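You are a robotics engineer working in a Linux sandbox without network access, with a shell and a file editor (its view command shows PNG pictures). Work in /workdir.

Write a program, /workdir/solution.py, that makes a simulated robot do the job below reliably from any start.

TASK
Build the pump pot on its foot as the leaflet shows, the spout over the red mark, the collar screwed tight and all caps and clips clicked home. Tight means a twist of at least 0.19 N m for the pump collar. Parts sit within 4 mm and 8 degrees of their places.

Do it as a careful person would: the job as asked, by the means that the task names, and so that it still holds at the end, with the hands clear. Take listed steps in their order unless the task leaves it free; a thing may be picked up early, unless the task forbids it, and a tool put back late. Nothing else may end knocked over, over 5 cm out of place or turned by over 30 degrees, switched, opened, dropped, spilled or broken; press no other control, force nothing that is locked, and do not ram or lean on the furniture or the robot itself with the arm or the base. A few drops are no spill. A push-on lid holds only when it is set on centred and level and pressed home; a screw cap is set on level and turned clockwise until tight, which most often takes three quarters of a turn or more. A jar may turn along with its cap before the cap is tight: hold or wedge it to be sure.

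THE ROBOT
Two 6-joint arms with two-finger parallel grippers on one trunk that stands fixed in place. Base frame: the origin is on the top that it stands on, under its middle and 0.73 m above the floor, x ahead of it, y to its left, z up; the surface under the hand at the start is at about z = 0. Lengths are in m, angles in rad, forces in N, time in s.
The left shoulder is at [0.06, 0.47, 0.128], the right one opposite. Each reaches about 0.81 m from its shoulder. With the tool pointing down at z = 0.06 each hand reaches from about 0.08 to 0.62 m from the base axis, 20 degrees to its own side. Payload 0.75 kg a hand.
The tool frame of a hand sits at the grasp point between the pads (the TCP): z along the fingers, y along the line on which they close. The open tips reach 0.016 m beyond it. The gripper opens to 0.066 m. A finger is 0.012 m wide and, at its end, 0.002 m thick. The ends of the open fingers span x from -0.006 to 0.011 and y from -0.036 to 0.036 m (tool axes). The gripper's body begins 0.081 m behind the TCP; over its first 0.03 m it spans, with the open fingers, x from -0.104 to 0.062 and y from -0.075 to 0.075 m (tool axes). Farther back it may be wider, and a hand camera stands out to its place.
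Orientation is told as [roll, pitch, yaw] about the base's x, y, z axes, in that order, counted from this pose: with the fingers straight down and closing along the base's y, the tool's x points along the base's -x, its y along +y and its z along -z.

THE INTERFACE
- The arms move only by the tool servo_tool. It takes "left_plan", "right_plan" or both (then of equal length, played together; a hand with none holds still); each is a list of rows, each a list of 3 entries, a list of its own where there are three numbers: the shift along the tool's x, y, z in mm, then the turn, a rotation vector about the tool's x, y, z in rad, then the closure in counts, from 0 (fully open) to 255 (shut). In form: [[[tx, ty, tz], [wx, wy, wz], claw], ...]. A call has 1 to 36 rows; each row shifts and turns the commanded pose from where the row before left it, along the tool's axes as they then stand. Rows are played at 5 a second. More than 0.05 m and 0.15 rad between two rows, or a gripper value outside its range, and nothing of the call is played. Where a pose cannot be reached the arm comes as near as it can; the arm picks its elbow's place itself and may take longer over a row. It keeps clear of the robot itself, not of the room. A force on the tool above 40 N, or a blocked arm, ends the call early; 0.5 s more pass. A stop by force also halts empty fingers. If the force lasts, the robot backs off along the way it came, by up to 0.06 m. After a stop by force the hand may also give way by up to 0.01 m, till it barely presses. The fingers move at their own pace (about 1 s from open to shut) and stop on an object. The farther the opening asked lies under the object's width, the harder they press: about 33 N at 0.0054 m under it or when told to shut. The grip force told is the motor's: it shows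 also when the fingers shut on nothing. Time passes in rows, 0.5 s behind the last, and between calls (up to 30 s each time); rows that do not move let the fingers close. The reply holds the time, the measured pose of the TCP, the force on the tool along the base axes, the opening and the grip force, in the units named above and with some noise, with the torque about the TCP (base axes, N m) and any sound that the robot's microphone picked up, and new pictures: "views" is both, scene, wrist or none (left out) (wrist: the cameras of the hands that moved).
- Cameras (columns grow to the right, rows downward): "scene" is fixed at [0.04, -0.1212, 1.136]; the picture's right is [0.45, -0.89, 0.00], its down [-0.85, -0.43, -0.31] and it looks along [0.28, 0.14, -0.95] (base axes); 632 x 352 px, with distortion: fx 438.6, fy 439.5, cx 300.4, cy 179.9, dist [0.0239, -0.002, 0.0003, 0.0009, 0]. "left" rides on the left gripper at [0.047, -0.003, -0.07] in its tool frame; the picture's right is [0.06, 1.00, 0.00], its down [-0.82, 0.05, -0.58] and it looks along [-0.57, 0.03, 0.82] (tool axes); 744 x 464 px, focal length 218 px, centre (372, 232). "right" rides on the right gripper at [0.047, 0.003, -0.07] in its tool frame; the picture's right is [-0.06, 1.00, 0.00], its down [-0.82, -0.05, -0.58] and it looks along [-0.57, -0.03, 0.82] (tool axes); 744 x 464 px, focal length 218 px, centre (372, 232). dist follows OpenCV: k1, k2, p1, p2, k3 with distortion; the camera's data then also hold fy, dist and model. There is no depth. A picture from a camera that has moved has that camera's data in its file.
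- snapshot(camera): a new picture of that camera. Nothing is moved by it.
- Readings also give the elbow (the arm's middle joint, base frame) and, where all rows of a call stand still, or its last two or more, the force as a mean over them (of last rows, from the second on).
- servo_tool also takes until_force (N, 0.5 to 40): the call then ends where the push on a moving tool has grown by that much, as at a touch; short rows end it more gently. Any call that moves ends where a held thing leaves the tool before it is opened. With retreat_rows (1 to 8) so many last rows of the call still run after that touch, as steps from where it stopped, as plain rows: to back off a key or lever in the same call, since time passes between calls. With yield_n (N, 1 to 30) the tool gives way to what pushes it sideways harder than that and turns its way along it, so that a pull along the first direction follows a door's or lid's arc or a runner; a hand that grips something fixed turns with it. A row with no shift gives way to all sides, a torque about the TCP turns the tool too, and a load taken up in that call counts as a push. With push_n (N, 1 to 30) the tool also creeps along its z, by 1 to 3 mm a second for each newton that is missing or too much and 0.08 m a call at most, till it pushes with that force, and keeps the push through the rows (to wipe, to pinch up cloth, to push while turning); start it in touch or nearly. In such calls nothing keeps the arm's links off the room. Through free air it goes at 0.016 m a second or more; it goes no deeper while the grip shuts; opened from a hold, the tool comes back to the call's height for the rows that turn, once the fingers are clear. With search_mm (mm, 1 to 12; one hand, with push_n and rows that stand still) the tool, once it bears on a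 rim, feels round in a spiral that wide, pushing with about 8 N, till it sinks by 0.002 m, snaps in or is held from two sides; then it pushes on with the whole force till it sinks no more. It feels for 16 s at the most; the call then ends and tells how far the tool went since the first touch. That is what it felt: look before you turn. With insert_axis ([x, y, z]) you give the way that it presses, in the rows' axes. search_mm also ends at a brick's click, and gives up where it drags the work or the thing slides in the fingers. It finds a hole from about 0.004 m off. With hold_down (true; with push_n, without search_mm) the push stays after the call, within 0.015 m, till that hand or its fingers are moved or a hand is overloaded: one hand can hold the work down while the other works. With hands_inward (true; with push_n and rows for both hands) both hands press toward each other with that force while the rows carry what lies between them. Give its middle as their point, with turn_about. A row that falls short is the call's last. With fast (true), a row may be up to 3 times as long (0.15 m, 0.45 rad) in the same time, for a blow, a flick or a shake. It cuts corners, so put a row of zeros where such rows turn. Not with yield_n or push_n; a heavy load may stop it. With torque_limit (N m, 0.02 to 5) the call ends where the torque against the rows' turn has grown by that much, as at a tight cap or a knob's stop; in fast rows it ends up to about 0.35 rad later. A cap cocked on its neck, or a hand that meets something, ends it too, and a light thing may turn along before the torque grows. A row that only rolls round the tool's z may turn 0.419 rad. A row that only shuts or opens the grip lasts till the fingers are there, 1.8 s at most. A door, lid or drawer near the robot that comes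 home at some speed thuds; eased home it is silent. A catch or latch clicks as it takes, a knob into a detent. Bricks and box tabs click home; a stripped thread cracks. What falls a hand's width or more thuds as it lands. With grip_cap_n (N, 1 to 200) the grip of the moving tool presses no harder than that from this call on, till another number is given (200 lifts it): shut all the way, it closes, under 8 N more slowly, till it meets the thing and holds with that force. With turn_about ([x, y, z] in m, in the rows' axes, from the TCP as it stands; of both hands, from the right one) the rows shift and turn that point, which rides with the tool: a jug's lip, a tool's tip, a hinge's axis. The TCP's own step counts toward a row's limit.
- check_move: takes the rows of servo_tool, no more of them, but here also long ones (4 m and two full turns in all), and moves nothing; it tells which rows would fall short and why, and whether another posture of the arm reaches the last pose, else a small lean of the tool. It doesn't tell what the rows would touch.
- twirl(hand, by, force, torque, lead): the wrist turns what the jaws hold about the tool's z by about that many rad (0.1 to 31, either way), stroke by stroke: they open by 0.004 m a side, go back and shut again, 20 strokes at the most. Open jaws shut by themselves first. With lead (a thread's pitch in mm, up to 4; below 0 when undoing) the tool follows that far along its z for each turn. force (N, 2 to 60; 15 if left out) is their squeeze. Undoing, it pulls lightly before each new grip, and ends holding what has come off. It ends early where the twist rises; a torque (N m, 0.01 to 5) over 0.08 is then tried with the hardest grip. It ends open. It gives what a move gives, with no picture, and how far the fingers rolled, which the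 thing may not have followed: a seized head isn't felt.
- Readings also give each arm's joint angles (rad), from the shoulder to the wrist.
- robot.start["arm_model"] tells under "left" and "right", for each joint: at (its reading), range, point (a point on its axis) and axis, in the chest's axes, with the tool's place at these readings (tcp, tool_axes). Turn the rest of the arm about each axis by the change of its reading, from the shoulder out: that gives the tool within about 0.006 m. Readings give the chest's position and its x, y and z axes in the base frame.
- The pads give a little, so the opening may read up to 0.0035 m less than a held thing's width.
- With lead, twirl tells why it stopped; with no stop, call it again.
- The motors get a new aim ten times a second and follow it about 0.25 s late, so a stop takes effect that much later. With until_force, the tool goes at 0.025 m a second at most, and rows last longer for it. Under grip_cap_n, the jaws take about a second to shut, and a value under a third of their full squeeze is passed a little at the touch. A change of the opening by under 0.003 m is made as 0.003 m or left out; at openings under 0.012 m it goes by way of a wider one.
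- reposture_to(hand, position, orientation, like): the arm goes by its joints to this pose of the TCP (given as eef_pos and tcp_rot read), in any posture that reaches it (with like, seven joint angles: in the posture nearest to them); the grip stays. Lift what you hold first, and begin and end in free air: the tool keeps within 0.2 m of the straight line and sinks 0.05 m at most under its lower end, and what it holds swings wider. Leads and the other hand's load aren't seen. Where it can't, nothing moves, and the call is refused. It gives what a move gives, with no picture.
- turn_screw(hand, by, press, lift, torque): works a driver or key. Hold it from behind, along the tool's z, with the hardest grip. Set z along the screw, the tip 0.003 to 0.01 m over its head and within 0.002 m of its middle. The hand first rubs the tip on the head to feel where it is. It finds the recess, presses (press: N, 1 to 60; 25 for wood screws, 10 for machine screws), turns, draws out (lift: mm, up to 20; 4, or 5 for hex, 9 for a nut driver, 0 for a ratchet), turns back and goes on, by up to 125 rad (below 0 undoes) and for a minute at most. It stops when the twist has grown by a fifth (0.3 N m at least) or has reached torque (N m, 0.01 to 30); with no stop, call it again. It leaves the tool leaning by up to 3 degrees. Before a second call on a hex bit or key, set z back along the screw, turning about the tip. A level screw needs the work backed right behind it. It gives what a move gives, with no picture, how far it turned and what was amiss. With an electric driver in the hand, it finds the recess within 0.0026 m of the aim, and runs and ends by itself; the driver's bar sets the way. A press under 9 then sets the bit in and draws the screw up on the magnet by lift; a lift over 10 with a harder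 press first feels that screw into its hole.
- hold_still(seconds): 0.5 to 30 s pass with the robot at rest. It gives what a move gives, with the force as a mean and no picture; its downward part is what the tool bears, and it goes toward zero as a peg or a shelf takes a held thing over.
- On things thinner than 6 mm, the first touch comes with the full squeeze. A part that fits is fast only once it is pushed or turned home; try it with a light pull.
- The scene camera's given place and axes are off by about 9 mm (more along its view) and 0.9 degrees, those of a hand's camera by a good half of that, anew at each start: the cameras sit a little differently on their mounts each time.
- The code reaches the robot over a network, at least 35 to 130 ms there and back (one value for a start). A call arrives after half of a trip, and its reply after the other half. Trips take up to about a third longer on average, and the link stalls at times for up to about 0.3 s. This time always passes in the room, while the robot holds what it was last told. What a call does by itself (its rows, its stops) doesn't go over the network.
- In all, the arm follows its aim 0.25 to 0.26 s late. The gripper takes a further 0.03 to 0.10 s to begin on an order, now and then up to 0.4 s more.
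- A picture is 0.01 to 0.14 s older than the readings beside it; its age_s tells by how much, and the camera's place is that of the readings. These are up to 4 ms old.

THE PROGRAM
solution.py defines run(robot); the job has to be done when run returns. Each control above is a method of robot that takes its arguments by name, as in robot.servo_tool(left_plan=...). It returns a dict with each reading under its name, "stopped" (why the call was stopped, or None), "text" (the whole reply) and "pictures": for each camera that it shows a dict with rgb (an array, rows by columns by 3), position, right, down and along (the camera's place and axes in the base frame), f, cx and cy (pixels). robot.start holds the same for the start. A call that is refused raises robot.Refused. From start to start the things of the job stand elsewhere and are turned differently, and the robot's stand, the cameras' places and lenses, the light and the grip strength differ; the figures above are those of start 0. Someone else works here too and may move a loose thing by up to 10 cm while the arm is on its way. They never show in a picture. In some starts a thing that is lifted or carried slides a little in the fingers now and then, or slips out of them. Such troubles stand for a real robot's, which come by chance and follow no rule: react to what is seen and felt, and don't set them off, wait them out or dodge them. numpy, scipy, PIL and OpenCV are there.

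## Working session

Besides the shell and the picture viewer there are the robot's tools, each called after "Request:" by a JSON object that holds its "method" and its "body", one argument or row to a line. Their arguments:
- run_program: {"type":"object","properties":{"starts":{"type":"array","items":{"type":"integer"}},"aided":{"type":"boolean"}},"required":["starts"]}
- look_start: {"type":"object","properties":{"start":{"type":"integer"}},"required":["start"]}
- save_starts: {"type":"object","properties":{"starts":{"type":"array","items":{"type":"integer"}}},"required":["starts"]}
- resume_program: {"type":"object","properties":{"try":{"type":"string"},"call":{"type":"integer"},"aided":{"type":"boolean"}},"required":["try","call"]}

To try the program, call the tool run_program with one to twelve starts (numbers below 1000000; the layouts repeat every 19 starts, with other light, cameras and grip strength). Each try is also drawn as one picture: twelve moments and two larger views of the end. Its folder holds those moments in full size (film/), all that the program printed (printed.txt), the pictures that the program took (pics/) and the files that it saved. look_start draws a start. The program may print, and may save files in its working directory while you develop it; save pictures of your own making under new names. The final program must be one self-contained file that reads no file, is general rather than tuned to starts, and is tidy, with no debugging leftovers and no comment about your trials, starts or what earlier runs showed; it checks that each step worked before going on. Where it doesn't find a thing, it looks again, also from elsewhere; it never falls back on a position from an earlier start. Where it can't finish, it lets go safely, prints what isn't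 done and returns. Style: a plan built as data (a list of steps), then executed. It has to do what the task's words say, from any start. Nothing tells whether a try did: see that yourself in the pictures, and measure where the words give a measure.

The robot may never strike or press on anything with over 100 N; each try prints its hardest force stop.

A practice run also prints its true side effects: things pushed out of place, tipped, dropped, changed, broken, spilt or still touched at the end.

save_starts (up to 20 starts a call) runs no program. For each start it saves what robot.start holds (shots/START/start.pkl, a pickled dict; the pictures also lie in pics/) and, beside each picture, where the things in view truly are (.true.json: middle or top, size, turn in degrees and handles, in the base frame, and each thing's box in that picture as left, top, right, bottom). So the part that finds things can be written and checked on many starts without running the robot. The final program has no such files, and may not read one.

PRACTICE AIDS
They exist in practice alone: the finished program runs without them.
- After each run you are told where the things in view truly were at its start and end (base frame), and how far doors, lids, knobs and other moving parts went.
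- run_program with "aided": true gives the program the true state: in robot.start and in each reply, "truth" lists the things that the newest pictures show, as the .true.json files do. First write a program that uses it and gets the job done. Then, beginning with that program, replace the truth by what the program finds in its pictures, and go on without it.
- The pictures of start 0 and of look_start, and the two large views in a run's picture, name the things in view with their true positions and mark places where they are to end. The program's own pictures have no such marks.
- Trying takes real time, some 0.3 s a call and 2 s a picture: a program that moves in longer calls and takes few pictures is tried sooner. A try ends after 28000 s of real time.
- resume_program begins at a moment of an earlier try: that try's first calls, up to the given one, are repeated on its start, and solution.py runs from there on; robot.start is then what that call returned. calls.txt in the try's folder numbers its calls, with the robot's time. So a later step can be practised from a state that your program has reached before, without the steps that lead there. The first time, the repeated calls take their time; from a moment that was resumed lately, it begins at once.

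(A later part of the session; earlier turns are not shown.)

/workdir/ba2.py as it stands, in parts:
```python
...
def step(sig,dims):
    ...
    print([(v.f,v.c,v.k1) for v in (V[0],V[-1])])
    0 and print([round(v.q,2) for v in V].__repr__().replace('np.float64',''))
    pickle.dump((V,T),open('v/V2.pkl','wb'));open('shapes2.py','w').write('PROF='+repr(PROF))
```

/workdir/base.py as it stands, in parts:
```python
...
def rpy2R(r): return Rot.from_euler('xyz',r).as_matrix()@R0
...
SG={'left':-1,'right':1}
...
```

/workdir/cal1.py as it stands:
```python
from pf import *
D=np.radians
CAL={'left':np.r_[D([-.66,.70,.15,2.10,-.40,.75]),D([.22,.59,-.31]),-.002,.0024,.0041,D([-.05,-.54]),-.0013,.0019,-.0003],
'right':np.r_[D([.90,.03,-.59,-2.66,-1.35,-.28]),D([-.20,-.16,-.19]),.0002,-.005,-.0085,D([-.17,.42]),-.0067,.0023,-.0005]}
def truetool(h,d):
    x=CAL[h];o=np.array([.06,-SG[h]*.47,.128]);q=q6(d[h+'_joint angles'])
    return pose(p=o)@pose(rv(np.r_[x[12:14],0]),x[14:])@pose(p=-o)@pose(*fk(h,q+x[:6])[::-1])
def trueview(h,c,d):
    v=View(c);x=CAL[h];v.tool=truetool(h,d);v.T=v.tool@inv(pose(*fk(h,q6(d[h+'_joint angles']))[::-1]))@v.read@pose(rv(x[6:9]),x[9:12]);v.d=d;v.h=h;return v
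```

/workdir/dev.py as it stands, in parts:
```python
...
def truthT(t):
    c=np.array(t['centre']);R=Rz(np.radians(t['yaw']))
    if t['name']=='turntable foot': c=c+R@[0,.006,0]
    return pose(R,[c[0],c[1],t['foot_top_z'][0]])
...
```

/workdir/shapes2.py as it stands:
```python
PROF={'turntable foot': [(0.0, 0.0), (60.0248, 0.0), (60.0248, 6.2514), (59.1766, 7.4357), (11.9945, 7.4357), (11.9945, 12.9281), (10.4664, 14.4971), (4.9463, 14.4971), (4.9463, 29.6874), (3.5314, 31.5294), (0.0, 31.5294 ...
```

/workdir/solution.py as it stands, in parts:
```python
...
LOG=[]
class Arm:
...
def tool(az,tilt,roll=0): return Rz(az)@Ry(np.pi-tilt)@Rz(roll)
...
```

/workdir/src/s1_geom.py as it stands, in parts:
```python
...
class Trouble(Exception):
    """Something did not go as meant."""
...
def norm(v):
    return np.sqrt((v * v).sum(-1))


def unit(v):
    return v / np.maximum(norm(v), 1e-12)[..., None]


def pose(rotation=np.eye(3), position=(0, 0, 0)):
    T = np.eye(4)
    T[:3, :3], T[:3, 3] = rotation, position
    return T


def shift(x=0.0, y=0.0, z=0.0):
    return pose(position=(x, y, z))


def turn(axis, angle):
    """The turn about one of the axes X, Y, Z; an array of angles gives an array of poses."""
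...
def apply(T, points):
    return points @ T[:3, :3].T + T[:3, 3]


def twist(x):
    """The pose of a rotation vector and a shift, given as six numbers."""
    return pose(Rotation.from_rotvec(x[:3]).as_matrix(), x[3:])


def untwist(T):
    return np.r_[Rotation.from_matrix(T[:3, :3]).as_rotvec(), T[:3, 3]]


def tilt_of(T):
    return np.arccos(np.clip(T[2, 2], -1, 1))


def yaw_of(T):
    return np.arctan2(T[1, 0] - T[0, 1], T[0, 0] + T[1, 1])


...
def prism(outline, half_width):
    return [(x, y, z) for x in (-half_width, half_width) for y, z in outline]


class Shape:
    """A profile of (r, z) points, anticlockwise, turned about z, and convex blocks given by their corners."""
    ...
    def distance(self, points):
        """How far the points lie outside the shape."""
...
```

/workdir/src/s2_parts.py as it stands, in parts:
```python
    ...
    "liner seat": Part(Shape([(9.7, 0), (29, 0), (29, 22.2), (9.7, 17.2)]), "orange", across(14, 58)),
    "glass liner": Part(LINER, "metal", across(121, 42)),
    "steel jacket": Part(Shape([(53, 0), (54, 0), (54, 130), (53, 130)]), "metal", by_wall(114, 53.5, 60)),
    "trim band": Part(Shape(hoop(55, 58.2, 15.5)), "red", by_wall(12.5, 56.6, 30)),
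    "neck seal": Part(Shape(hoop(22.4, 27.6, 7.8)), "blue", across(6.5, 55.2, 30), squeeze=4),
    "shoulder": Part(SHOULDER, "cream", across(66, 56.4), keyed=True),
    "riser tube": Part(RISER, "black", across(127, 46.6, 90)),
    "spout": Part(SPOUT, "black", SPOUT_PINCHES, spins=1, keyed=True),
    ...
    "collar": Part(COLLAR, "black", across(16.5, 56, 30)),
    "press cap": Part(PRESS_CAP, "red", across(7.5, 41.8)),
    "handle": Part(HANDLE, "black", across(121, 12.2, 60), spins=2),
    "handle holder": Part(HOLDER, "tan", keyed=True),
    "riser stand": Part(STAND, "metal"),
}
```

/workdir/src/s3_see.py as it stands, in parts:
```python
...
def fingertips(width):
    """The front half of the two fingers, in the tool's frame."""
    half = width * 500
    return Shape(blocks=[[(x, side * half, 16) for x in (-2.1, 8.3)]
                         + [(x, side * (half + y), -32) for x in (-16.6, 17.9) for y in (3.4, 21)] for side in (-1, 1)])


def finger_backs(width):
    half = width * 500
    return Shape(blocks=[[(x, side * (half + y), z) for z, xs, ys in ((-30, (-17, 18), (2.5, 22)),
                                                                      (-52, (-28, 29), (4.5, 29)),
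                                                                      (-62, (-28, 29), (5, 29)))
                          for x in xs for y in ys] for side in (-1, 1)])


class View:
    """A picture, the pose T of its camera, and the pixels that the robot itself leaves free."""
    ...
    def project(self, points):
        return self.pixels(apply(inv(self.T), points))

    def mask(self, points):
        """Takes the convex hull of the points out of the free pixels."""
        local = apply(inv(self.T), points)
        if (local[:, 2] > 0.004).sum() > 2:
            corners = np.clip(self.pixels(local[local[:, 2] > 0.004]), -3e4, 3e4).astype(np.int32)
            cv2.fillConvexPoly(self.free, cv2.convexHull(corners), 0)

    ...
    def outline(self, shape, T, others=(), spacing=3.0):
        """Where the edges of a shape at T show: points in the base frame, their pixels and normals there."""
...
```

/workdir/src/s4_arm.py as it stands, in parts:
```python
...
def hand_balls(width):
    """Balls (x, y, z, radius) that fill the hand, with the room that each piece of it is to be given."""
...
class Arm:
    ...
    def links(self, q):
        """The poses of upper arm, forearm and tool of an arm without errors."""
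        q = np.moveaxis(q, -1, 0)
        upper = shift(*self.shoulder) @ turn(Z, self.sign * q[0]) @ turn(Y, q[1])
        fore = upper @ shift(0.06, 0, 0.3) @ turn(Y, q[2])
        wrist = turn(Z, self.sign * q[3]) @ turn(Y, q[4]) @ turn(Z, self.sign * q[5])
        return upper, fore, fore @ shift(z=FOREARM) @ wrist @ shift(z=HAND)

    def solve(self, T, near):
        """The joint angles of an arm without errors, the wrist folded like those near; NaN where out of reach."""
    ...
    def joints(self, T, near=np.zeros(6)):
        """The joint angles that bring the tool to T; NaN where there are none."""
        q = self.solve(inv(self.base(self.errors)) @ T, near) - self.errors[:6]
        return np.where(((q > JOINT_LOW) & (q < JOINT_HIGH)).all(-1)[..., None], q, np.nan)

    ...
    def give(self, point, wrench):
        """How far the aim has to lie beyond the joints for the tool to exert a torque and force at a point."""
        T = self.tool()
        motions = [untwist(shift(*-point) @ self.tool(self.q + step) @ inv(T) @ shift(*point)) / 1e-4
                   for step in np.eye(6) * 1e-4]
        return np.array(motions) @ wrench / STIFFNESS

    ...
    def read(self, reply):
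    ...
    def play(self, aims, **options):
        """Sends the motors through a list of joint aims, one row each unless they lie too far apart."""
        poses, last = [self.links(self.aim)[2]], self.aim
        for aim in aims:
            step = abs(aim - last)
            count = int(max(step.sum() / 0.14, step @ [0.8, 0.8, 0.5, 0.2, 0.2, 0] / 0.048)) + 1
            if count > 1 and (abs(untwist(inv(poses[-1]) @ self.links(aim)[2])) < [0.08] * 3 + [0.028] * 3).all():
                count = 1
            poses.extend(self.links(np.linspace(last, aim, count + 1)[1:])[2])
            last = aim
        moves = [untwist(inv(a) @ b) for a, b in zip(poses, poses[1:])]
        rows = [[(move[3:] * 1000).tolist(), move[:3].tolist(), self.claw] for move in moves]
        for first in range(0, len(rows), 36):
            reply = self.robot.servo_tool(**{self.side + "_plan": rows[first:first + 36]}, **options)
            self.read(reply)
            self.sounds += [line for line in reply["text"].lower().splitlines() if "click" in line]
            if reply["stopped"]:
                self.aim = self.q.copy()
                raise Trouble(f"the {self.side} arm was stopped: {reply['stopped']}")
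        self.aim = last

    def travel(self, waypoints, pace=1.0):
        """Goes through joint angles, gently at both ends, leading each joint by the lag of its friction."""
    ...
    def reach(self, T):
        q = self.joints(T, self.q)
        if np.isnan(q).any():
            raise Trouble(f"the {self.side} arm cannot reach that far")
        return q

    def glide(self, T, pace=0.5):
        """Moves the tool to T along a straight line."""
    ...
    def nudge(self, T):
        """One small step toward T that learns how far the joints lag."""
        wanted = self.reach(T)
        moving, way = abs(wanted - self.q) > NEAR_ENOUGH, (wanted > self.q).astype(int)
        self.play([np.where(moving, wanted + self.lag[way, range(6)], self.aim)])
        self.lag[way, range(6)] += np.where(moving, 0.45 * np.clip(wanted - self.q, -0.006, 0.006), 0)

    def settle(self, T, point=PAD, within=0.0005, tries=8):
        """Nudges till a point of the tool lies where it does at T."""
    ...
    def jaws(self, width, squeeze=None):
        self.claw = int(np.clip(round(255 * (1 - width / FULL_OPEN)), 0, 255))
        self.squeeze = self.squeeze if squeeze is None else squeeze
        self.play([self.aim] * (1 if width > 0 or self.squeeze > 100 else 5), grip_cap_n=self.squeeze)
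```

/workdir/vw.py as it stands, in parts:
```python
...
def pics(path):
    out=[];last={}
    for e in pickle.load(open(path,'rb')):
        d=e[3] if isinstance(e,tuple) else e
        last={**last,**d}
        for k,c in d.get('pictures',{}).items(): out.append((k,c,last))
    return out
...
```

```bash
cd /workdir && cat > src/s5_plan.py <<'E'


# ---------------------------------------------------------------- where things are, and ways between them

BACK_OFF = 0.055        # how far behind a grasp the hand comes in from and goes back to
MAST = Shape([(0, 0), (58, 0), (58, 900), (0, 900)])
ARM_BASE = Shape([(0, 0), (105, 0), (105, 22), (75, 22), (75, 85), (62, 185), (0, 185)])
NEIGHBOURS = Shape(blocks=[box(-400, 900, 730, 1200, 0, 450), box(-400, 900, -1200, -730, 0, 450)])
SHELF = Shape(blocks=[prism([(0, 115), (0, 145), (-140, 385), (-300, 385), (-300, 115)], 215),
                      box(-215, 215, -300, -40, 0, 115), box(-900, 900, -300, -90, 0, 95),
                      box(-900, 900, -400, -220, 0, 900)])


@dataclass
class Hold:
    """A way to hold a part at one place."""
    arm: Arm
    grasp: np.ndarray       # the tool in the part's frame
    width: float
    cost: float


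def opening_for(width, room=0.018):
    return min(width + room, FULL_OPEN)


class Scene:
    def __init__(self, arms):
        self.arms = arms
        self.at = {}        # the pose of each thing that is known and in no hand
        self.held = {}      # arm: (name of the part, the tool in the part's frame)
        self.shelf = shift(0.46, 0.05) @ turn(Z, np.pi / 2)

    def other(self, arm):
        return self.arms[arm is self.arms[0]]

    def things(self, but=()):
        return [(PARTS[name].shape, T) for name, T in self.at.items() if name not in but]

    def fixtures(self):
        bases = [(ARM_BASE, shift(*(arm.shoulder + arm.errors[8:11])[:2])) for arm in self.arms]
        return bases + [(MAST, shift()), (NEIGHBOURS, shift()), (SHELF, self.shelf)]

    def load(self, arm):
        """Balls in the tool's frame for the hand as it is, with what it holds."""
        balls = hand_balls(arm.width)
        if arm in self.held:
            name, grasp = self.held[arm]
            points = apply(inv(grasp), PARTS[name].shape.points)
            balls = np.vstack([balls, np.c_[points, np.zeros(len(points))]])
        return balls

    def clearance(self, arm, q, in_hand, things=None, mind_other=True, most=0.03):
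        """The gap between an arm and all else for each row of joint angles, as far as it is under most."""
        middles, radii = arm.balls(q, in_hand)
        gaps = np.minimum(middles[..., 2] - radii, most)
        gaps[:, :4] = most
        corner0, corner1 = middles.min((0, 1)), middles.max((0, 1))
        for shape, T in self.fixtures() + (self.things() if things is None else things):
            middle = apply(T, shape.middle)
            if norm(middle - np.clip(middle, corner0, corner1)) < shape.radius + most + 0.06:
                local = apply(inv(T), middles)
                near = np.maximum(shape.low - local, local - shape.high).max(-1) < radii + most
                near[:, :4] &= shape is not ARM_BASE
                gaps[near] = np.minimum(gaps[near], shape.distance(local[near]) - radii[np.nonzero(near)[1]])
        own = norm(middles[:, 10:, None] - middles[:, None, :3]).min(-1) - radii[10:] - 0.04
        gaps[:, 10:] = np.minimum(gaps[:, 10:], own)
        if mind_other:
            other = self.other(arm)
            centres, sizes = other.balls(other.q, self.load(other))
            near = norm(centres - np.clip(centres, corner0, corner1)) < sizes + most + 0.06
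            for centre, size in zip(centres[near], sizes[near]):
                gaps = np.minimum(gaps, norm(middles - centre) - radii - size)
        return gaps.min(1)

    def route(self, arm, goal, margin=0.02):
        """Waypoints from where the arm is to the goal that keep clear of everything."""
        in_hand = self.load(arm)
        ends = np.array([arm.q, goal])
        end_gaps = self.clearance(arm, ends, in_hand)
        end_tools = arm.tool(ends)

        def is_clear(waypoints):
            legs = zip([arm.q] + waypoints, waypoints)
            path = np.vstack([np.linspace(a, b, int(abs(a - b) @ [3, 3, 2, 1, 1, 1] / 0.15) + 2) for a, b in legs])
            away = norm(arm.tool(path)[:, None, :3, 3] - end_tools[:, :3, 3])
            needed = np.minimum((end_gaps - 0.002 + 0.15 * away).min(1), margin)
            return all((self.clearance(arm, path[k::3], in_hand) > needed[k::3]).all()
                       for k in range(min(3, len(path))))

        if is_clear([goal]):
            return [goal]
        for attempt in range(250):
            wild = min(attempt / 50, 1.0)
            vias = []
            for q, T in zip(ends, end_tools):
                inward = unit((arm.shoulder - T[:3, 3]) * [1, 1, 0])
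                move = (UP * RANDOM.uniform(0, 0.1 + 0.2 * wild) + inward * RANDOM.uniform(0, 0.15 * wild)
                        + RANDOM.normal(0, 0.05 * wild, 3) * [1, 1, 0])
                via = arm.joints(shift(*move) @ T, q)
                vias += [] if np.isnan(via).any() else [via]
            if attempt > 15 and attempt % 2:
                between = np.mean(vias if len(vias) == 2 else ends, axis=0)
                share = RANDOM.uniform(0.2, 1)
                vias.insert(1, between + share * (arm.home - between) * [RANDOM.uniform(), 1, 1, 1, 1, 0])
            if is_clear(vias + [goal]):
                return vias + [goal]
        raise Trouble(f"the {arm.side} arm has no free way")

    def rate(self, arm, tools, width, rise, things, mind_other=False):
        """The cost of each tool pose, with the ways from it back along the fingers and straight up."""
        flat = tools.reshape(-1, 4, 4)
        q = arm.joints(flat)
        stations = [flat @ shift(z=-BACK_OFF), shift(z=rise) @ flat, flat @ shift(z=-0.02), shift(z=rise / 2) @ flat]
        qs = np.array([q] + [arm.joints(T, np.nan_to_num(q)) for T in stations])
        strain = (3 * np.exp(-(qs[..., 4] / 0.3) ** 2) + 2 * np.exp((JOINT_LOW[2] - qs[..., 2]) / 0.25)).max(0)
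        cost = strain + 0.15 * q[:, 3] ** 2 + 0.04 * q[:, 5] ** 2 + 5 * np.maximum(abs(qs - q).max((0, 2)) - 0.6, 0)
        cost, gap = np.nan_to_num(cost, nan=np.inf), np.full(len(q), np.inf)
        for station in qs:
            live = np.isfinite(cost) & (gap > 0)
            if live.any():
                gap[live] = np.minimum(gap[live], self.clearance(arm, station[live], hand_balls(width), things,
                                                                 mind_other, 0.012))
        return np.where(gap > 0, cost + 0.004 / (abs(gap) + 0.002), np.inf).reshape(tools.shape[:-2])

    def rate_grasps(self, arm, name, T, rise, room):
        """The cost of each grasp of a part at T, with the fingers that much wider than the part."""
        part = PARTS[name]
        costs = np.empty(part.grasps.shape[:2])
        things = self.things([name]) + [(part.shape, T)]
        for width in np.unique(part.widths):
            kinds = part.widths == width
            costs[kinds] = self.rate(arm, T @ part.grasps[kinds], opening_for(width, room), rise, things)
        return costs + 0.6 * part.pitches[:, None] ** 2

    def best_hold(self, name, arm, taking, setting):
        """The cheapest grasp that does at both ends, by their costs."""
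        part = PARTS[name]
        total = taking + (setting if part.keyed else setting.min(1, keepdims=True))
        kind, spin = np.unravel_index(total.argmin(), total.shape)
        return Hold(arm, part.grasps[kind, spin], part.widths[kind], total[kind, spin])

    def free_spots(self, name, count):
        """Places where the part can be stood on the table, with room round it, that both arms reach."""
        shape = PARTS[name].shape
        spots = np.c_[RANDOM.uniform((0.12, -0.3), (0.42, 0.3), (600, 2)), np.full(600, 0.006)]
        room = np.min([other.distance(apply(inv(T), spots + UP * z)) for z in (0, 0.05)
                       for other, T in self.fixtures() + self.things([name])], axis=0)
        room -= norm(shape.points[:, :2]).max()
        chosen = []
        for k in np.argsort(0.06 * abs(spots[:, 1]) - np.minimum(room, 0.05)):
            if len(chosen) < count and room[k] > 0.008 and all(norm(spots[k] - spot) > 0.05 for spot in chosen):
                chosen.append(spots[k])
        turns = np.arange(6) * np.pi / 3 if PARTS[name].spins == 1 else [0.0]
        return [shift(*spot[:2]) @ turn(Z, angle + RANDOM.uniform(0, 1)) for spot in chosen for angle in turns]

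    def next_move(self, name, goal, rise):
        """How to take a part, and where to set it down on the way if no one grasp brings it to its goal."""
        taking = {arm: self.rate_grasps(arm, name, self.at[name], 0.04, 0.018) for arm in self.arms}
        setting = {arm: self.rate_grasps(arm, name, goal, rise, 0.008) for arm in self.arms}
        hold = min((self.best_hold(name, arm, taking[arm], setting[arm]) for arm in self.arms), key=lambda h: h.cost)
        best, stop = hold.cost, None
        for spot in self.free_spots(name, 5) if best > 4.5 else []:
            there = {arm: self.rate_grasps(arm, name, spot, 0.04, 0.018) for arm in self.arms}
            first = min((self.best_hold(name, arm, taking[arm], there[arm]) for arm in self.arms), key=lambda h: h.cost)
            onward = min(self.best_hold(name, arm, there[arm], setting[arm]).cost for arm in self.arms)
            if 0.5 * first.cost + min(onward, 50) + 1 < best:
                best, hold, stop = 0.5 * first.cost + min(onward, 50) + 1, first, spot
        if not np.isfinite(best):
            raise Trouble(f"no hand can take the {name}")
        return hold, stop
E
cat > src/s7_job.py <<'E'


# ---------------------------------------------------------------- the job

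@dataclass
class Step:
    part: str
    height: float           # of its underside in the finished pot, in mm
    entry: float            # how far above that it first meets the pot
    let_go: float = 0.0     # how far above that the fingers have to let it go
    press: float = 0.0      # the force that clicks it home
    offset: float = 0.0     # from the axis toward the red mark


PLAN = [
    Step("ball ring", 8, 8),
    Step("bottom pan", 16, 16),
    Step("pivot cap", 19, 13, press=25),
    Step("liner seat", 19, 16),
    Step("glass liner", 39.5, 8),
    Step("steel jacket", 19, 155),
    Step("trim band", 44, 105, let_go=98),
    Step("neck seal", 152, 21),
    Step("shoulder", 138, 36, press=20),
    Step("riser tube", 55, 166, let_go=36),
    Step("spout", 160.5, 10, press=25, offset=57),
    Step("bellows", 188, 33, let_go=16),
    Step("spring", 188, 33, let_go=11),
    Step("push plate", 216, 8),
    Step("collar", 202, 43, let_go=8),
    Step("press cap", 234, 10, press=25),
    Step("handle", 160.5, 13, press=25),
]

ON_TABLE = np.array([0.01, 0.01, 0.08, 0.004, 0.004, 0.0007])
IN_HAND = np.array([0.05, 0.08, 0.03, 0.0015, 0.0007, 0.002])


class Job:
    def __init__(self, robot):
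        self.robot = robot
        self.arms = [Arm(robot, side) for side in ("left", "right")]
        self.scene = Scene(self.arms)
        for arm in self.arms:
            arm.mount = inv(arm.links(arm.q)[2]) @ View(robot.start["pictures"][arm.side]).told

    # ---- looking

    def look(self, arm):
        view = View(self.robot.snapshot(camera=arm.side)["pictures"][arm.side])
        view.q = arm.solve(view.told @ inv(arm.mount), arm.q)
        if not abs(view.q - arm.q).max() < 0.02:
            view.q = arm.q
        view.tool = arm.tool(view.q)
        view.T = view.tool @ arm.lens()
        view.own = [(fingertips(arm.width + 0.001), view.tool)]
        for corners in finger_backs(arm.width).blocks:
            view.mask(apply(view.tool, corners))
        other = self.scene.other(arm)
        for middle, radius in zip(*other.balls(other.q, hand_balls(other.width))):
            view.mask(middle + SPHERE * radius)
        return view

    def go(self, arm, T):
        q = arm.joints(T)
        if np.isnan(q).any():
            raise Trouble(f"the {arm.side} arm cannot reach that far")
        arm.travel(self.scene.route(arm, q), 0.7 if arm in self.scene.held else 1.0)

    def park(self, arm):
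        if abs(arm.q - arm.home)[:3].max() > 0.1:
            arm.travel(self.scene.route(arm, arm.home))

    def locate(self, name, views, spread=ON_TABLE):
        found = fit(PARTS[name].shape, self.scene.at[name], views, spread, others=self.scene.things([name]))
        if found.match > 0.25:
            self.scene.at[name] = found.T
        return found

    def measure_hold(self, arm, view, spread=IN_HAND):
        name, grasp = self.scene.held[arm]
        found = fit(PARTS[name].shape, view.tool @ inv(grasp), [view], spread, view.tool @ shift(*PAD),
                    self.scene.things())
        if found.match > 0.25:
            self.scene.held[arm] = name, inv(found.T) @ view.tool
        return found

    # ---- handling

    def take(self, name, hold):
        arm, scene, part = hold.arm, self.scene, PARTS[name]
        self.park(scene.other(arm))
        arm.jaws(opening_for(hold.width))
        T = scene.at[name] @ hold.grasp
        self.go(arm, T @ shift(z=-BACK_OFF))
        before = scene.at[name]
        found = self.locate(name, [self.look(arm)])
        if not part.keyed and part.spins > 2:
            scene.at[name] = scene.at[name] @ turn(Z, -yaw_of(inv(before) @ scene.at[name]))
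        T = scene.at[name] @ hold.grasp
        arm.glide(T @ shift(z=-0.022))
        arm.settle(T @ shift(z=-0.022), within=0.0015)
        arm.glide(T @ shift(z=-0.004), 0.25)
        arm.nudge(T @ shift(z=-0.002))
        arm.settle(T, within=0.0008)
        arm.jaws(0, part.squeeze)
        scene.held[arm] = name, inv(scene.at.pop(name)) @ arm.tool()
        arm.glide(shift(z=0.04) @ T, 0.25)
        arm.play([arm.aim])
        self.measure_hold(arm, self.look(arm))

    def aim_at(self, arm, goal, rise):
        """The tool pose that puts the held part at the goal, turned about its axis as suits the arm best."""
        name, grasp = self.scene.held[arm]
        part = PARTS[name]
        spins = np.arange(1 if part.keyed else part.spins) * 2 * np.pi / part.spins
        goals = goal @ turn(Z, spins)
        costs = self.scene.rate(arm, goals @ grasp, opening_for(arm.width, 0.006), rise, self.scene.things())
        if not np.isfinite(costs.min()):
            raise Trouble(f"the hand has no room to set the {name} down")
        return goals[costs.argmin()]

    def lower(self, arm, T, point, force, until=0.0, step=0.003):
        """Goes straight down toward the tool pose T, pressing harder, up to the force, wherever it is held up."""
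        def height():
            return (apply(arm.tool(), point) - apply(T, point))[2]

        push, lead = 0.0, arm.aim - arm.q
        while height() > until + 0.0005 and push <= force:
            before = height()
            wanted = arm.reach(shift(z=max(before - step, until - 0.001)) @ T)
            lead = np.where(abs(wanted - arm.q) > NEAR_ENOUGH, np.where(wanted > arm.q, arm.lag[1], arm.lag[0]), lead)
            arm.play([wanted + lead + arm.give(apply(arm.tool(), point), [0, 0, 0, 0, 0, -push])])
            gained = before - height()
            push = push + 3 if gained < 0.0006 else max(push - 800 * gained, 0)
        return height()

    def set_down(self, arm, goal, entry, let_go=0.0, press=0.0):
        scene = self.scene
        name = scene.held[arm][0]
        goal = self.aim_at(arm, shift(z=let_go) @ goal, entry - let_go + 0.015)
        entry -= let_go
        self.go(arm, shift(z=entry + 0.015) @ goal @ scene.held[arm][1])
        arm.play([arm.aim])
        self.measure_hold(arm, self.look(arm), IN_HAND / 2)
        T, point = goal @ scene.held[arm][1], inv(scene.held[arm][1])[:3, 3]
        arm.glide(shift(z=entry + 0.008) @ T, 0.25)
        arm.settle(shift(z=entry + 0.004) @ T, point)
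        left = self.lower(arm, T, point, max(press, 6), 0.0 if let_go else -0.01)
        arm.nudge(arm.tool())
        arm.jaws(opening_for(arm.width, 0.008))
        scene.at[name] = shift(z=-let_go) @ goal
        del scene.held[arm]
        arm.glide(arm.tool() @ shift(z=-BACK_OFF), 0.3)
        arm.play([arm.aim])
        return self.locate(name, [self.look(arm)], [0.04, 0.04, 0.04, 0.002, 0.002, 0.003])

    def place_of(self, step):
        return self.scene.at["foot"] @ shift(0, -step.offset / 1000, step.height / 1000)

    def fit_part(self, step):
        goal, entry, let_go = self.place_of(step), step.entry / 1000, step.let_go / 1000
        while True:
            hold, stop = self.scene.next_move(step.part, shift(z=let_go) @ goal, entry - let_go + 0.015)
            self.take(step.part, hold)
            if stop is None:
                return self.set_down(hold.arm, goal, entry, let_go, step.press)
            self.set_down(hold.arm, stop, 0.004, 0.0)
E
cat > src/dbg.py <<'E'


# ======== development harness
import pickle, os, time, sys
np.set_printoptions(precision=1,suppress=True,linewidth=200)
NAMES={'turntable foot':'foot','wide glass liner':'glass liner','pump bellows':'bellows','pump spring':'spring','pot shoulder':'shoulder','pouring spout':'spout','pump collar':'collar'}
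class Spy:
    def __init__(s,r,n=0): s.r=r;s.start=r.start;s.Refused=r.Refused;s.n=n;s.clock=r.start.get('clock',0);s.truth={};s.note(r.start)
    def note(s,d):
        for t in d.get('truth') or []: s.truth[NAMES.get(t['name'],t['name'])]=t
    def __getattr__(s,k):
        def f(**kw):
            d=getattr(s.r,k)(**kw);s.n+=1;s.clock=d.get('clock',s.clock);s.note(d)
            for l in d['text'].split('\n'):
                if not l.startswith(('left_','right_','chest','clock','left joints','right joints','taken','stops so')) and l.strip(): log('  >>',l[:200])
            return d
        return f
SPY=[None]
def log(*a): print('[%d %.0f]'%(SPY[0].n,SPY[0].clock) if SPY[0] else '',*a,flush=True)
def dmm(T): x=untwist(T);return '%s° %smm'%(np.degrees(x[:3]),x[3:]*1e3)
def nameof(shape): return next((n for n,p in PARTS.items() if p.shape is shape),'?')
def overlay(v,shape,Ts,others=(),n=300,half=None):
    P=apply(Ts[-1],shape.middle);a=P-v.T[:3,3];D=norm(a);a=a/D;r=unit(np.cross(v.T[:3,1],a));d=np.cross(a,r);half=half or min(shape.radius*1.25+.008,D*1.3)
    uu,vv=np.meshgrid(*[np.linspace(-half,half,n)]*2);m=v.project(P+uu[...,None]*r+vv[...,None]*d).astype('f')
    im=np.ascontiguousarray((255*(cv2.remap(v.rgb,m[...,0],m[...,1],cv2.INTER_CUBIC)[...,::-1]/255.)**.65).astype('uint8'))
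    for T,c in zip(Ts[::-1],((0,255,0),(255,0,255))):
        Xp=v.outline(shape,T,others,max(3,half/D*v.f/14))[0]-v.T[:3,3]
        for w in (np.c_[Xp@r,Xp@d]/(Xp@a)[:,None]*D/half+1)/2*(n-1): cv2.circle(im,tuple((np.clip(w,-99,999)*16).astype(int).tolist()),13,c,-1,cv2.LINE_AA,4)
    return im
_fit=fit;FITS=[0];QUIET=[False]
def fit(shape,T,views,spread,frame=None,others=(),**kw):
    r=_fit(shape,T,views,spread,frame,others,**kw)
    if QUIET[0] or not SPY[0]: return r
    n=nameof(shape);t=SPY[0].truth.get(n);FITS[0]+=1;tag='%04d_%d_%s'%(SPY[0].n,FITS[0],n.replace(' ',''))
    F=pose(position=apply(T,shape.middle)) if frame is None else frame
    log('fit',n,'m%.2f n%d'%(r.match,r.count),'moved',dmm(inv(F)@r.T@inv(T)@F),'mid',apply(r.T,shape.middle)*1e3,'tilt %.1f'%np.degrees(tilt_of(r.T)),*(['true',np.array(t['centre'])*1e3,t['tilt'],t['yaw']] if t else []))
    os.makedirs('fits',exist_ok=True)
    for k,v in enumerate(views[:3]):
        im=overlay(v,shape,[r.T],others);cv2.putText(im,tag+' %.2f'%r.match,(2,12),0,.42,(0,0,255));cv2.imwrite('fits/%s_%d.jpg'%(tag,k),im)
    if SAVEFITS: pickle.dump((n,T,views,spread,frame,[(nameof(s),a) for s,a in others],r.T,t),open('fits/%s.pkl'%tag,'wb'))
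    return r
SAVEFITS=True
def trace(cls,name,show=lambda *a,**k:''):
    f=getattr(cls,name)
    def g(*a,**k):
        r=f(*a,**k);log(name,show(r,*a,**k));return r
    setattr(cls,name,g)
trace(Scene,'next_move',lambda r,s,n,*a,**k:'%s %s w%.0f cost %.1f pitch %.0f stop %s'%(n,r[0].arm.side,r[0].width*1e3,r[0].cost,np.degrees(np.pi-tilt_of(r[0].grasp)),None if r[1] is None else r[1][:2,3]*1e3))
trace(Arm,'jaws',lambda r,s,*a,**k:'%s %.1f'%(s.side,s.width*1e3))
trace(Arm,'settle',lambda r,s,T,point=PAD,**k:str((apply(s.tool(),point)-apply(T,point))*1e3)+' %.1f°'%np.degrees(norm(untwist(inv(T)@s.tool())[:3])))
_play=Arm.play;WATCH=[None]
def play(s,aims,**k):
    _play(s,aims,**k)
    if WATCH[0]: T,p=WATCH[0];log('   at',(apply(s.tool(),p)-apply(T,p))*1e3,'%.1f°'%np.degrees(norm(untwist(inv(T)@s.tool())[:3])),'F',s.force,'w%.1f'%(s.width*1e3))
Arm.play=play
_lower=Job.lower
def lower(s,arm,T,point,*a,**k):
    WATCH[0]=(T,point) if VERBOSE else None
    try: r=_lower(s,arm,T,point,*a,**k)
    finally: WATCH[0]=None
    log('lower',(apply(arm.tool(),point)-apply(T,point))*1e3,'F',arm.force);return r
Job.lower=lower;VERBOSE=True
def save(job,tag):
    S=dict(n=SPY[0].n,at=job.scene.at,shelf=job.scene.shelf,held={a.side:v for a,v in job.scene.held.items()},arms=[{k:v for k,v in a.__dict__.items() if k!='robot'} for a in job.arms],job={k:v for k,v in job.__dict__.items() if k not in('robot','arms','scene')})
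    pickle.dump(S,open('ck_%s.pkl'%tag,'wb'));log('== checkpoint',tag)
def restore(robot,path):
    S=pickle.load(open(path,'rb'));SPY[0]=Spy(robot,S['n']);job=Job.__new__(Job);job.robot=SPY[0];job.arms=[]
    for d in S['arms']: a=Arm.__new__(Arm);a.__dict__.update(d);a.robot=SPY[0];job.arms.append(a)
    job.scene=Scene(job.arms);job.scene.at=S['at'];job.scene.shelf=S['shelf'];job.scene.held={a:S['held'][a.side] for a in job.arms if a.side in S['held']};job.__dict__.update(S['job']);return job
def start1(robot):
    SPY[0]=Spy(robot);job=Job(SPY[0]);D=np.radians
    for a,(off,base,cam) in zip(job.arms,START1):
        a.errors=np.r_[D(off),D(base[:2]),np.array(base[2:])/1e3,D(cam[:3]),np.array(cam[3:])/1e3]
    at=job.scene.at
    for n,t in SPY[0].truth.items(): at[n]=shift(*t['centre'][:2])@turn(Z,D(t['yaw']))
    at['foot']=at['foot']@shift(0,.006);at['press cap']=shift(.517,-.411);at['riser stand']=shift(.5147,-.0881)
    at['handle holder']=shift(.4729,.0997)@turn(Z,D(103.9));at['handle']=at['handle holder']@shift(z=.007)
    at['riser tube']=shift(.4796,-.0891,.0159)@turn(Z,D(-110.1))@turn(Y,D(83.1))@shift(z=-.067)
    at['spout']=shift(.0611,-.0721,.0067)@turn(Z,D(178.7))@turn(Y,-np.pi/2)
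    at['steel jacket']=shift(.409,.377,.054)@turn(Z,D(JY))@turn(Y,np.pi/2)@shift(z=-.065)
    job.scene.shelf=shift(.515,.05)@turn(Z,np.pi/2)
    return job
E
cat > mk <<'E'
#!/bin/bash
# ./mk main.py : development build
cd /workdir; cat src/s[0-9]*.py src/dbg.py $1 > solution.py; python -c "import ast;ast.parse(open('solution.py').read())"
E
chmod +x mk; cat src/s[0-9]*.py src/dbg.py > sol.py
cat > t.py <<'E'
from cal1 import *
import sol as S
P=pics('runs/006_start1/LOG.pkl')
st=pickle.load(open('shots/1/start.pkl','rb'))
class R: start=st
job=S.Job(R)
V,T=pickle.load(open('v/V2.pkl','rb'))
out=[]
for a in job.arms:
    x=CAL[a.side];a.errors=np.r_[x[:6],x[12:17],x[6:12]];print(a.mount.round(4))
    vs=[]
    for v in [v for v in V if v.h==a.side][::3]:
        w=S.View(v.d['pictures'][a.side]);w.T=a.lens();vs.append(w)
    r=S._fit(S.fingertips(.0659),np.eye(4),vs,[.01,.01,.02,.002,.002,.002],np.eye(4));print(r.match,S.dmm(r.T))
    # refit arm with the lens fixed by the fingers
    lens=S.inv(r.T)@a.lens();G=[v for v in V if v.h==a.side and v.q>.55 and v.n>400]
    qs=[a.solve(v.read@S.inv(a.mount),v.qj) for v in G]
    def f(e): return np.r_[np.concatenate([S.untwist(S.inv(a.tool(q,e)@a.lens(e))@v.T)*np.r_[[500]*3,[1500]*3] for q,v in zip(qs,G)]),3*S.untwist(S.inv(lens)@a.lens(e))*np.r_[[500]*3,[1500]*3]]
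    e=so.least_squares(f,a.errors,loss='soft_l1',x_scale=.01).x;E=f(e).reshape(-1,6)/np.r_[[500]*3,[1500]*3]
    print(np.degrees(E[:-1,:3].std(0)).round(2).tolist(),(E[:-1,3:].std(0)*1e3).round(2).tolist(),(E[-1]*1e3/3).round(2).tolist())
    out.append((np.degrees(e[:6]).round(3).tolist(),np.r_[np.degrees(e[6:8]),e[8:11]*1e3].round(3).tolist(),np.r_[np.degrees(e[11:14]),e[14:]*1e3].round(3).tolist()))
print('START1=',out)
sh=S.PARTS['steel jacket'].shape
for y in(35,125):
    vs=[]
    for v in V[28:32]: w=S.View(v.d['pictures'][v.h]);w.T=v.T;vs.append(w)
    r=S._fit(sh,S.shift(.409,.377,.054)@S.turn(2,np.radians(y))@S.turn(1,np.pi/2)@S.shift(z=-.065),vs,[0,0,.3,.003,.003,0]);print(y,r.match,np.degrees(np.arctan2(r.T[1,2],r.T[0,2])))
E
python t.py
```

```text
[[ 0.1 -0.8 -0.6  0. ]
 [ 1.   0.1  0.  -0. ]
 [ 0.  -0.6  0.8 -0.1]
 [ 0.   0.   0.   1. ]]
0.5427998039298747 [ 0.  -0.  -1.5]° [0.8 0.3 1. ]mm
[0.07, 0.05, 0.08] [0.43, 0.42, 0.73] [-0.67, -0.03, -0.11, 0.25, -0.4, 0.05]
[[-0.1 -0.8 -0.6  0. ]
 [ 1.  -0.  -0.   0. ]
 [ 0.  -0.6  0.8 -0.1]
 [ 0.   0.   0.   1. ]]
0.539111674741175 [ 0.2 -0.4 -0.1]° [-0.1 -0.3 -0.3]mm
[0.05, 0.04, 0.05] [0.18, 0.2, 0.2] [-6.59, -3.2, -0.76, 0.08, -0.14, -0.17]
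START1= [([-0.647, 0.611, 0.005, 2.109, -0.469, 2.247], [-0.069, -0.56, -1.048, 1.676, -0.617], [0.216, -0.261, 0.905, -0.988, 3.286, 3.739]), ([0.872, -0.051, -0.494, -2.645, -1.32, -0.417], [-0.161, 0.406, -6.859, 2.243, -0.818], [-0.138, -0.197, -0.069, 0.295, -4.699, -8.516])]
35 0.3564441809137217 37.25158258503593
125 0.10145776270308451 107.62655350925291
```

```bash
cd /workdir && cat > t2.py <<'E'
from cal1 import *
import sol as S
np.set_printoptions(precision=2,suppress=True,linewidth=200)
V,T=pickle.load(open('v/V2.pkl','rb'))
def M(h,d): return S.inv(pose(rpy2R(d[h+'_tcp_rot']),d[h+'_eef_pos']))@S.View(d['pictures'][h]).told
for h in SG:
    A=np.array([S.untwist(M(h,v.d)) for v in V if v.h==h])*1e3;print(h,A.mean(0),A.std(0))
    for s in range(6):
        print(s,S.untwist(M(h,pickle.load(open('shots/%d/start.pkl'%s,'rb'))))*1e3)
print([ (round(v.q,2),v.n) for v in V if v.h=='left'])
E
python t2.py | sed 's/np.float64//g'
```

```text
left [-491.23 -461.2  1458.55   47.73   -2.86  -69.71] [1.33 1.23 1.04 0.4  0.48 0.36]
0 [-491.43 -463.77 1458.58   47.47   -2.01  -69.4 ]
1 [-490.06 -462.27 1457.59   47.59   -2.51  -69.49]
2 [-492.47 -459.96 1459.51   46.67   -2.78  -69.42]
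3 [-489.48 -464.29 1459.88   47.89   -2.88  -69.5 ]
4 [-490.06 -462.97 1459.74   48.     -2.78  -69.55]
5 [-489.69 -462.37 1460.15   47.75   -3.2   -69.86]
right [-469.91 -496.84 1573.52   46.97    2.72  -70.42] [1.27 1.4  1.02 0.48 0.56 0.46]
0 [-470.01 -500.35 1574.45   47.84    2.07  -70.39]
1 [-470.52 -499.71 1571.61   46.53    2.49  -70.61]
2 [-470.15 -497.65 1573.66   48.12    2.99  -70.4 ]
3 [-470.01 -499.58 1574.55   46.63    2.75  -70.42]
4 [-468.72 -498.29 1572.99   47.49    2.07  -69.81]
5 [-467.74 -498.65 1575.46   46.39    3.12  -70.62]
[(np.float32(1.08), 829), (np.float32(1.08), 679), (np.float32(1.02), 806), (np.float32(1.03), 576), (np.float32(1.07), 1021), (np.float32(1.12), 646), (np.float32(1.13), 1225), (np.float32(1.03), 1279), (np.float32(0.82), 905), (np.float32(0.88), 788), (np.float32(0.8), 1336), (np.float32(1.01), 1353), (np.float32(1.06), 950), (np.float32(1.09), 1190), (np.float32(1.05), 1022), (np.float32(1.07), 754), (np.float32(1.04), 916), (np.float32(1.04), 773), (np.float32(0.93), 308), (np.float32(1.09), 738), (np.float32(0.77), 586), (np.float32(0.8), 891), (np.float32(0.71), 650), (np.float32(1.01), 1569), (np.float32(1.04), 548), (np.float32(0.97), 924), (np.float32(0.95), 336), (np.float32(0.99), 511), (np.float32(1.03), 554), (np.float32(0.95), 531), (np.float32(0.77), 133), (np.float32(1.0), 666), (np.float32(0.88), 89), (np.float32(0.85), 192)]
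```

```bash
cd /workdir && cat > t2.py <<'E'
from cal1 import *
import sol as S
np.set_printoptions(precision=2,suppress=True,linewidth=200)
V,T=pickle.load(open('v/V2.pkl','rb'))
class R: start=pickle.load(open('shots/1/start.pkl','rb'))
for a in S.Job(R).arms:
    h=a.side;G=[v for v in V if v.h==h and v.q>.55 and v.n>400]
    E=[pose(rpy2R(v.d[h+'_tcp_rot']),v.d[h+'_eef_pos']) for v in G];J=[a.links(v.qj)[2] for v in G]
    for nm,L in(('eef',E),('joints',J)):
        A=np.array([S.untwist(S.inv(e)@v.read) for e,v in zip(L,G)]);print(h,nm,'vs cam',A.mean(0)*1e3,A.std(0)*1e3)
    a.mount=S.twist(A.mean(0))
    qc=np.array([a.solve(v.read@S.inv(a.mount),v.qj) for v in G]);qe=np.array([a.solve(e,v.qj) for e,v in zip(E,G)]);qj=np.array([v.qj for v in G])
    print('dq cam-j',(qc-qj).mean(0)*1e3,(qc-qj).std(0)*1e3,'eef-j',(qe-qj).std(0)*1e3)
    for nm,qs in(('cam',qc),('eef',qe),('joints',qj),('both',(qe+qj)/2)):
        def f(e): return np.r_[np.concatenate([S.untwist(S.inv(a.tool(q,e))@v.T@S.inv(a.lens(e)))*np.r_[[500]*3,[1500]*3] for q,v in zip(qs,G)]),e*10]
        e=so.least_squares(f,a.errors,loss='soft_l1',x_scale=.01).x;X=f(e)[:-17].reshape(-1,6)/np.r_[[500]*3,[1500]*3];print(nm,np.median(abs(X),0)*1500,X.std(0)*1e3)
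E
python t2.py
```

```text
left eef vs cam [-491.1  -461.02 1458.69   47.68   -2.87  -69.65] [1.3  1.23 1.05 0.4  0.5  0.33]
left joints vs cam [-491.65 -461.35 1457.58   47.55   -2.83  -69.88] [1.27 1.07 1.34 0.66 0.76 0.47]
dq cam-j [ 1.06 -2.78  3.92 -0.1  -1.15  1.17] [2.22 1.61 1.73 2.01 2.04 2.87] eef-j [1.08 0.79 1.05 0.92 1.06 1.43]
cam [1.26 0.69 1.34 0.31 0.26 0.35] [1.01 1.3  1.28 0.41 0.4  0.66]
eef [1.13 1.02 1.12 0.15 0.34 0.26] [1.06 1.3  1.34 0.39 0.37 0.62]
joints [0.97 0.89 1.71 0.32 0.46 0.46] [1.29 1.47 1.69 0.44 0.46 0.7 ]
both [1.16 0.85 1.55 0.23 0.32 0.28] [1.12 1.35 1.45 0.4  0.39 0.64]
right eef vs cam [-469.74 -496.62 1573.45   47.09    2.71  -70.51] [1.24 1.39 1.05 0.44 0.59 0.4 ]
right joints vs cam [-469.78 -497.44 1574.19   47.11    2.75  -70.85] [1.26 1.51 1.24 0.65 0.62 0.51]
dq cam-j [-1.47 -1.14  1.4  -1.88 -0.35 -0.49] [0.92 1.24 1.26 1.14 1.03 1.19] eef-j [0.9  0.93 1.18 1.5  0.95 1.21]
cam [0.76 0.92 0.49 0.18 0.11 0.23] [0.68 0.79 0.77 0.18 0.18 0.22]
eef [1.03 1.31 0.92 0.25 0.26 0.23] [1.01 1.17 0.72 0.18 0.2  0.2 ]
joints [0.96 1.04 1.25 0.22 0.37 0.25] [0.91 1.11 1.17 0.3  0.28 0.33]
both [0.74 0.94 0.63 0.17 0.24 0.22] [0.89 1.01 0.85 0.2  0.21 0.22]
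```

```bash
cd /workdir && python - <<'E'
s=open('src/s7_job.py').read()
a=s.index('        view = View(self.robot.snapshot');b=s.index('        view.T = view.tool @ arm.lens()')
s=s[:a]+'''        view = View(arm.play([arm.aim], views="wrist")["pictures"][arm.side])
        view.q, view.tool = arm.q, arm.tool()
'''+s[b:]
s=s.replace("        arm.play([arm.aim])\n        self.measure_hold","        self.measure_hold").replace("        arm.play([arm.aim])\n        return self.locate","        return self.locate")
open('src/s7_job.py','w').write(s)
s=open('src/s4_arm.py').read()
s=s.replace("        self.aim = last\n","        self.aim = last\n        return reply\n");open('src/s4_arm.py','w').write(s)
s=open('src/dbg.py').read()
s=s.replace("    _play(s,aims,**k)\n","    r=_play(s,aims,**k)\n").replace("Arm.play=play","    return r\nArm.play=play");open('src/dbg.py','w').write(s)
s=open('t.py').read()
s=s.replace("qs=[a.solve(v.read@S.inv(a.mount),v.qj) for v in G]","qs=[a.solve(pose(rpy2R(v.d[v.h+'_tcp_rot']),v.d[v.h+'_eef_pos']),v.qj) for v in G]").replace("print('START1=',out)","open('src/dbg.py','a').write('JY=37.3\\nSTART1=%r\\n'%out);exit()")
open('t.py','w').write(s)
E
cat src/s[0-9]*.py src/dbg.py > sol.py; python t.py | grep -v '^ *\[*\[ *-\?[01]\.[0-9 ] ' ; tail -2 src/dbg.py
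cat > m1.py <<'E'
def run(robot):
    job=start1(robot)
    for a in job.arms: job.park(a)
    for k,step in enumerate(PLAN[:5]):
        save(job,k);t=time.process_time();job.fit_part(step);log('cpu',time.process_time()-t)
    save(job,k+1)
E
./mk m1.py
cat > t3.py <<'E'
import pickle,time,cProfile
exec(open('solution.py').read())
st=pickle.load(open('shots/1/start.pkl','rb'));st['truth']=pickle.load(open('v/V2.pkl','rb'))[0][0].d['truth'] if 0 else [e for e in pickle.load(open('runs/006_start1/LOG.pkl','rb')) if not isinstance(e,tuple)][0]['truth']
import json
st['truth']=json.load(open('shots/1/pics/000_scene.true.json'))['things']
class R: start=st;Refused=Exception
job=start1(R)
for a in job.arms: a.q=a.home.copy();print(a.tool()[:3,3]*1e3)
for s in PLAN:
    t=time.time();goal=job.place_of(s)
    try: job.scene.next_move(s.part,shift(z=s.let_go/1e3)@goal,(s.entry-s.let_go+15)/1e3)
    except Trouble as e: print(e)
    job.scene.at[s.part]=goal;print('   %.1fs'%(time.time()-t))
E
python t3.py
```

```text
0.5427998039298747 [ 0.  -0.  -1.5]° [0.8 0.3 1. ]mm
[0.07, 0.06, 0.08] [0.39, 0.35, 0.69] [-0.36, 0.74, 0.42, -0.04, -0.3, -0.04]
0.539111674741175 [ 0.2 -0.4 -0.1]° [-0.1 -0.3 -0.3]mm
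[0.07, 0.06, 0.05] [0.23, 0.18, 0.26] [-3.96, -1.65, -0.85, 0.2, -0.74, -0.21]
JY=37.3
START1=[([-0.678, 0.668, -0.021, 2.142, -0.486, 2.189], [-0.098, -0.656, -1.897, 1.747, -0.979], [0.234, -0.217, 0.936, -1.277, 3.38, 3.645]), ([0.9, -0.035, -0.512, -2.711, -1.296, -0.264], [-0.161, 0.362, -6.164, 1.787, -0.754], [0.012, -0.108, -0.073, 0.418, -5.305, -8.555])]
[347.1 468.  284.6]
[ 347.7 -472.6  286.8]
[0 0] next_move ball ring left w56 cost 1.4 pitch 0 stop None
   0.2s
[0 0] next_move bottom pan left w3 cost 1.1 pitch 0 stop None
   0.3s
[0 0] next_move pivot cap left w18 cost 1.4 pitch 15 stop None
   0.2s
[0 0] next_move liner seat left w58 cost 1.4 pitch 0 stop None
   0.2s
[0 0] next_move glass liner left w42 cost 1.2 pitch 15 stop None
   0.1s
no hand can take the steel jacket
   0.8s
[0 0] next_move trim band left w3 cost 1.2 pitch 0 stop None
   0.1s
[0 0] next_move neck seal left w55 cost 1.8 pitch 15 stop None
   0.2s
[0 0] next_move shoulder right w56 cost 2.4 pitch 45 stop None
   0.1s
[0 0] next_move riser tube right w47 cost 2.0 pitch 45 stop [162.4 -56.5]
   0.8s
no hand can take the spout
   1.9s
[0 0] next_move bellows right w49 cost 2.5 pitch 30 stop None
   0.1s
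[0 0] next_move spring right w22 cost 0.9 pitch 15 stop [163.4 -57.8]
   0.5s
[0 0] next_move push plate right w30 cost 2.2 pitch 45 stop None
   0.1s
[0 0] next_move collar left w56 cost 2.0 pitch 15 stop None
   0.1s
[0 0] next_move press cap right w42 cost 2.9 pitch 45 stop None
   0.1s
[0 0] next_move handle left w12 cost 1.6 pitch 30 stop None
   0.0s
```

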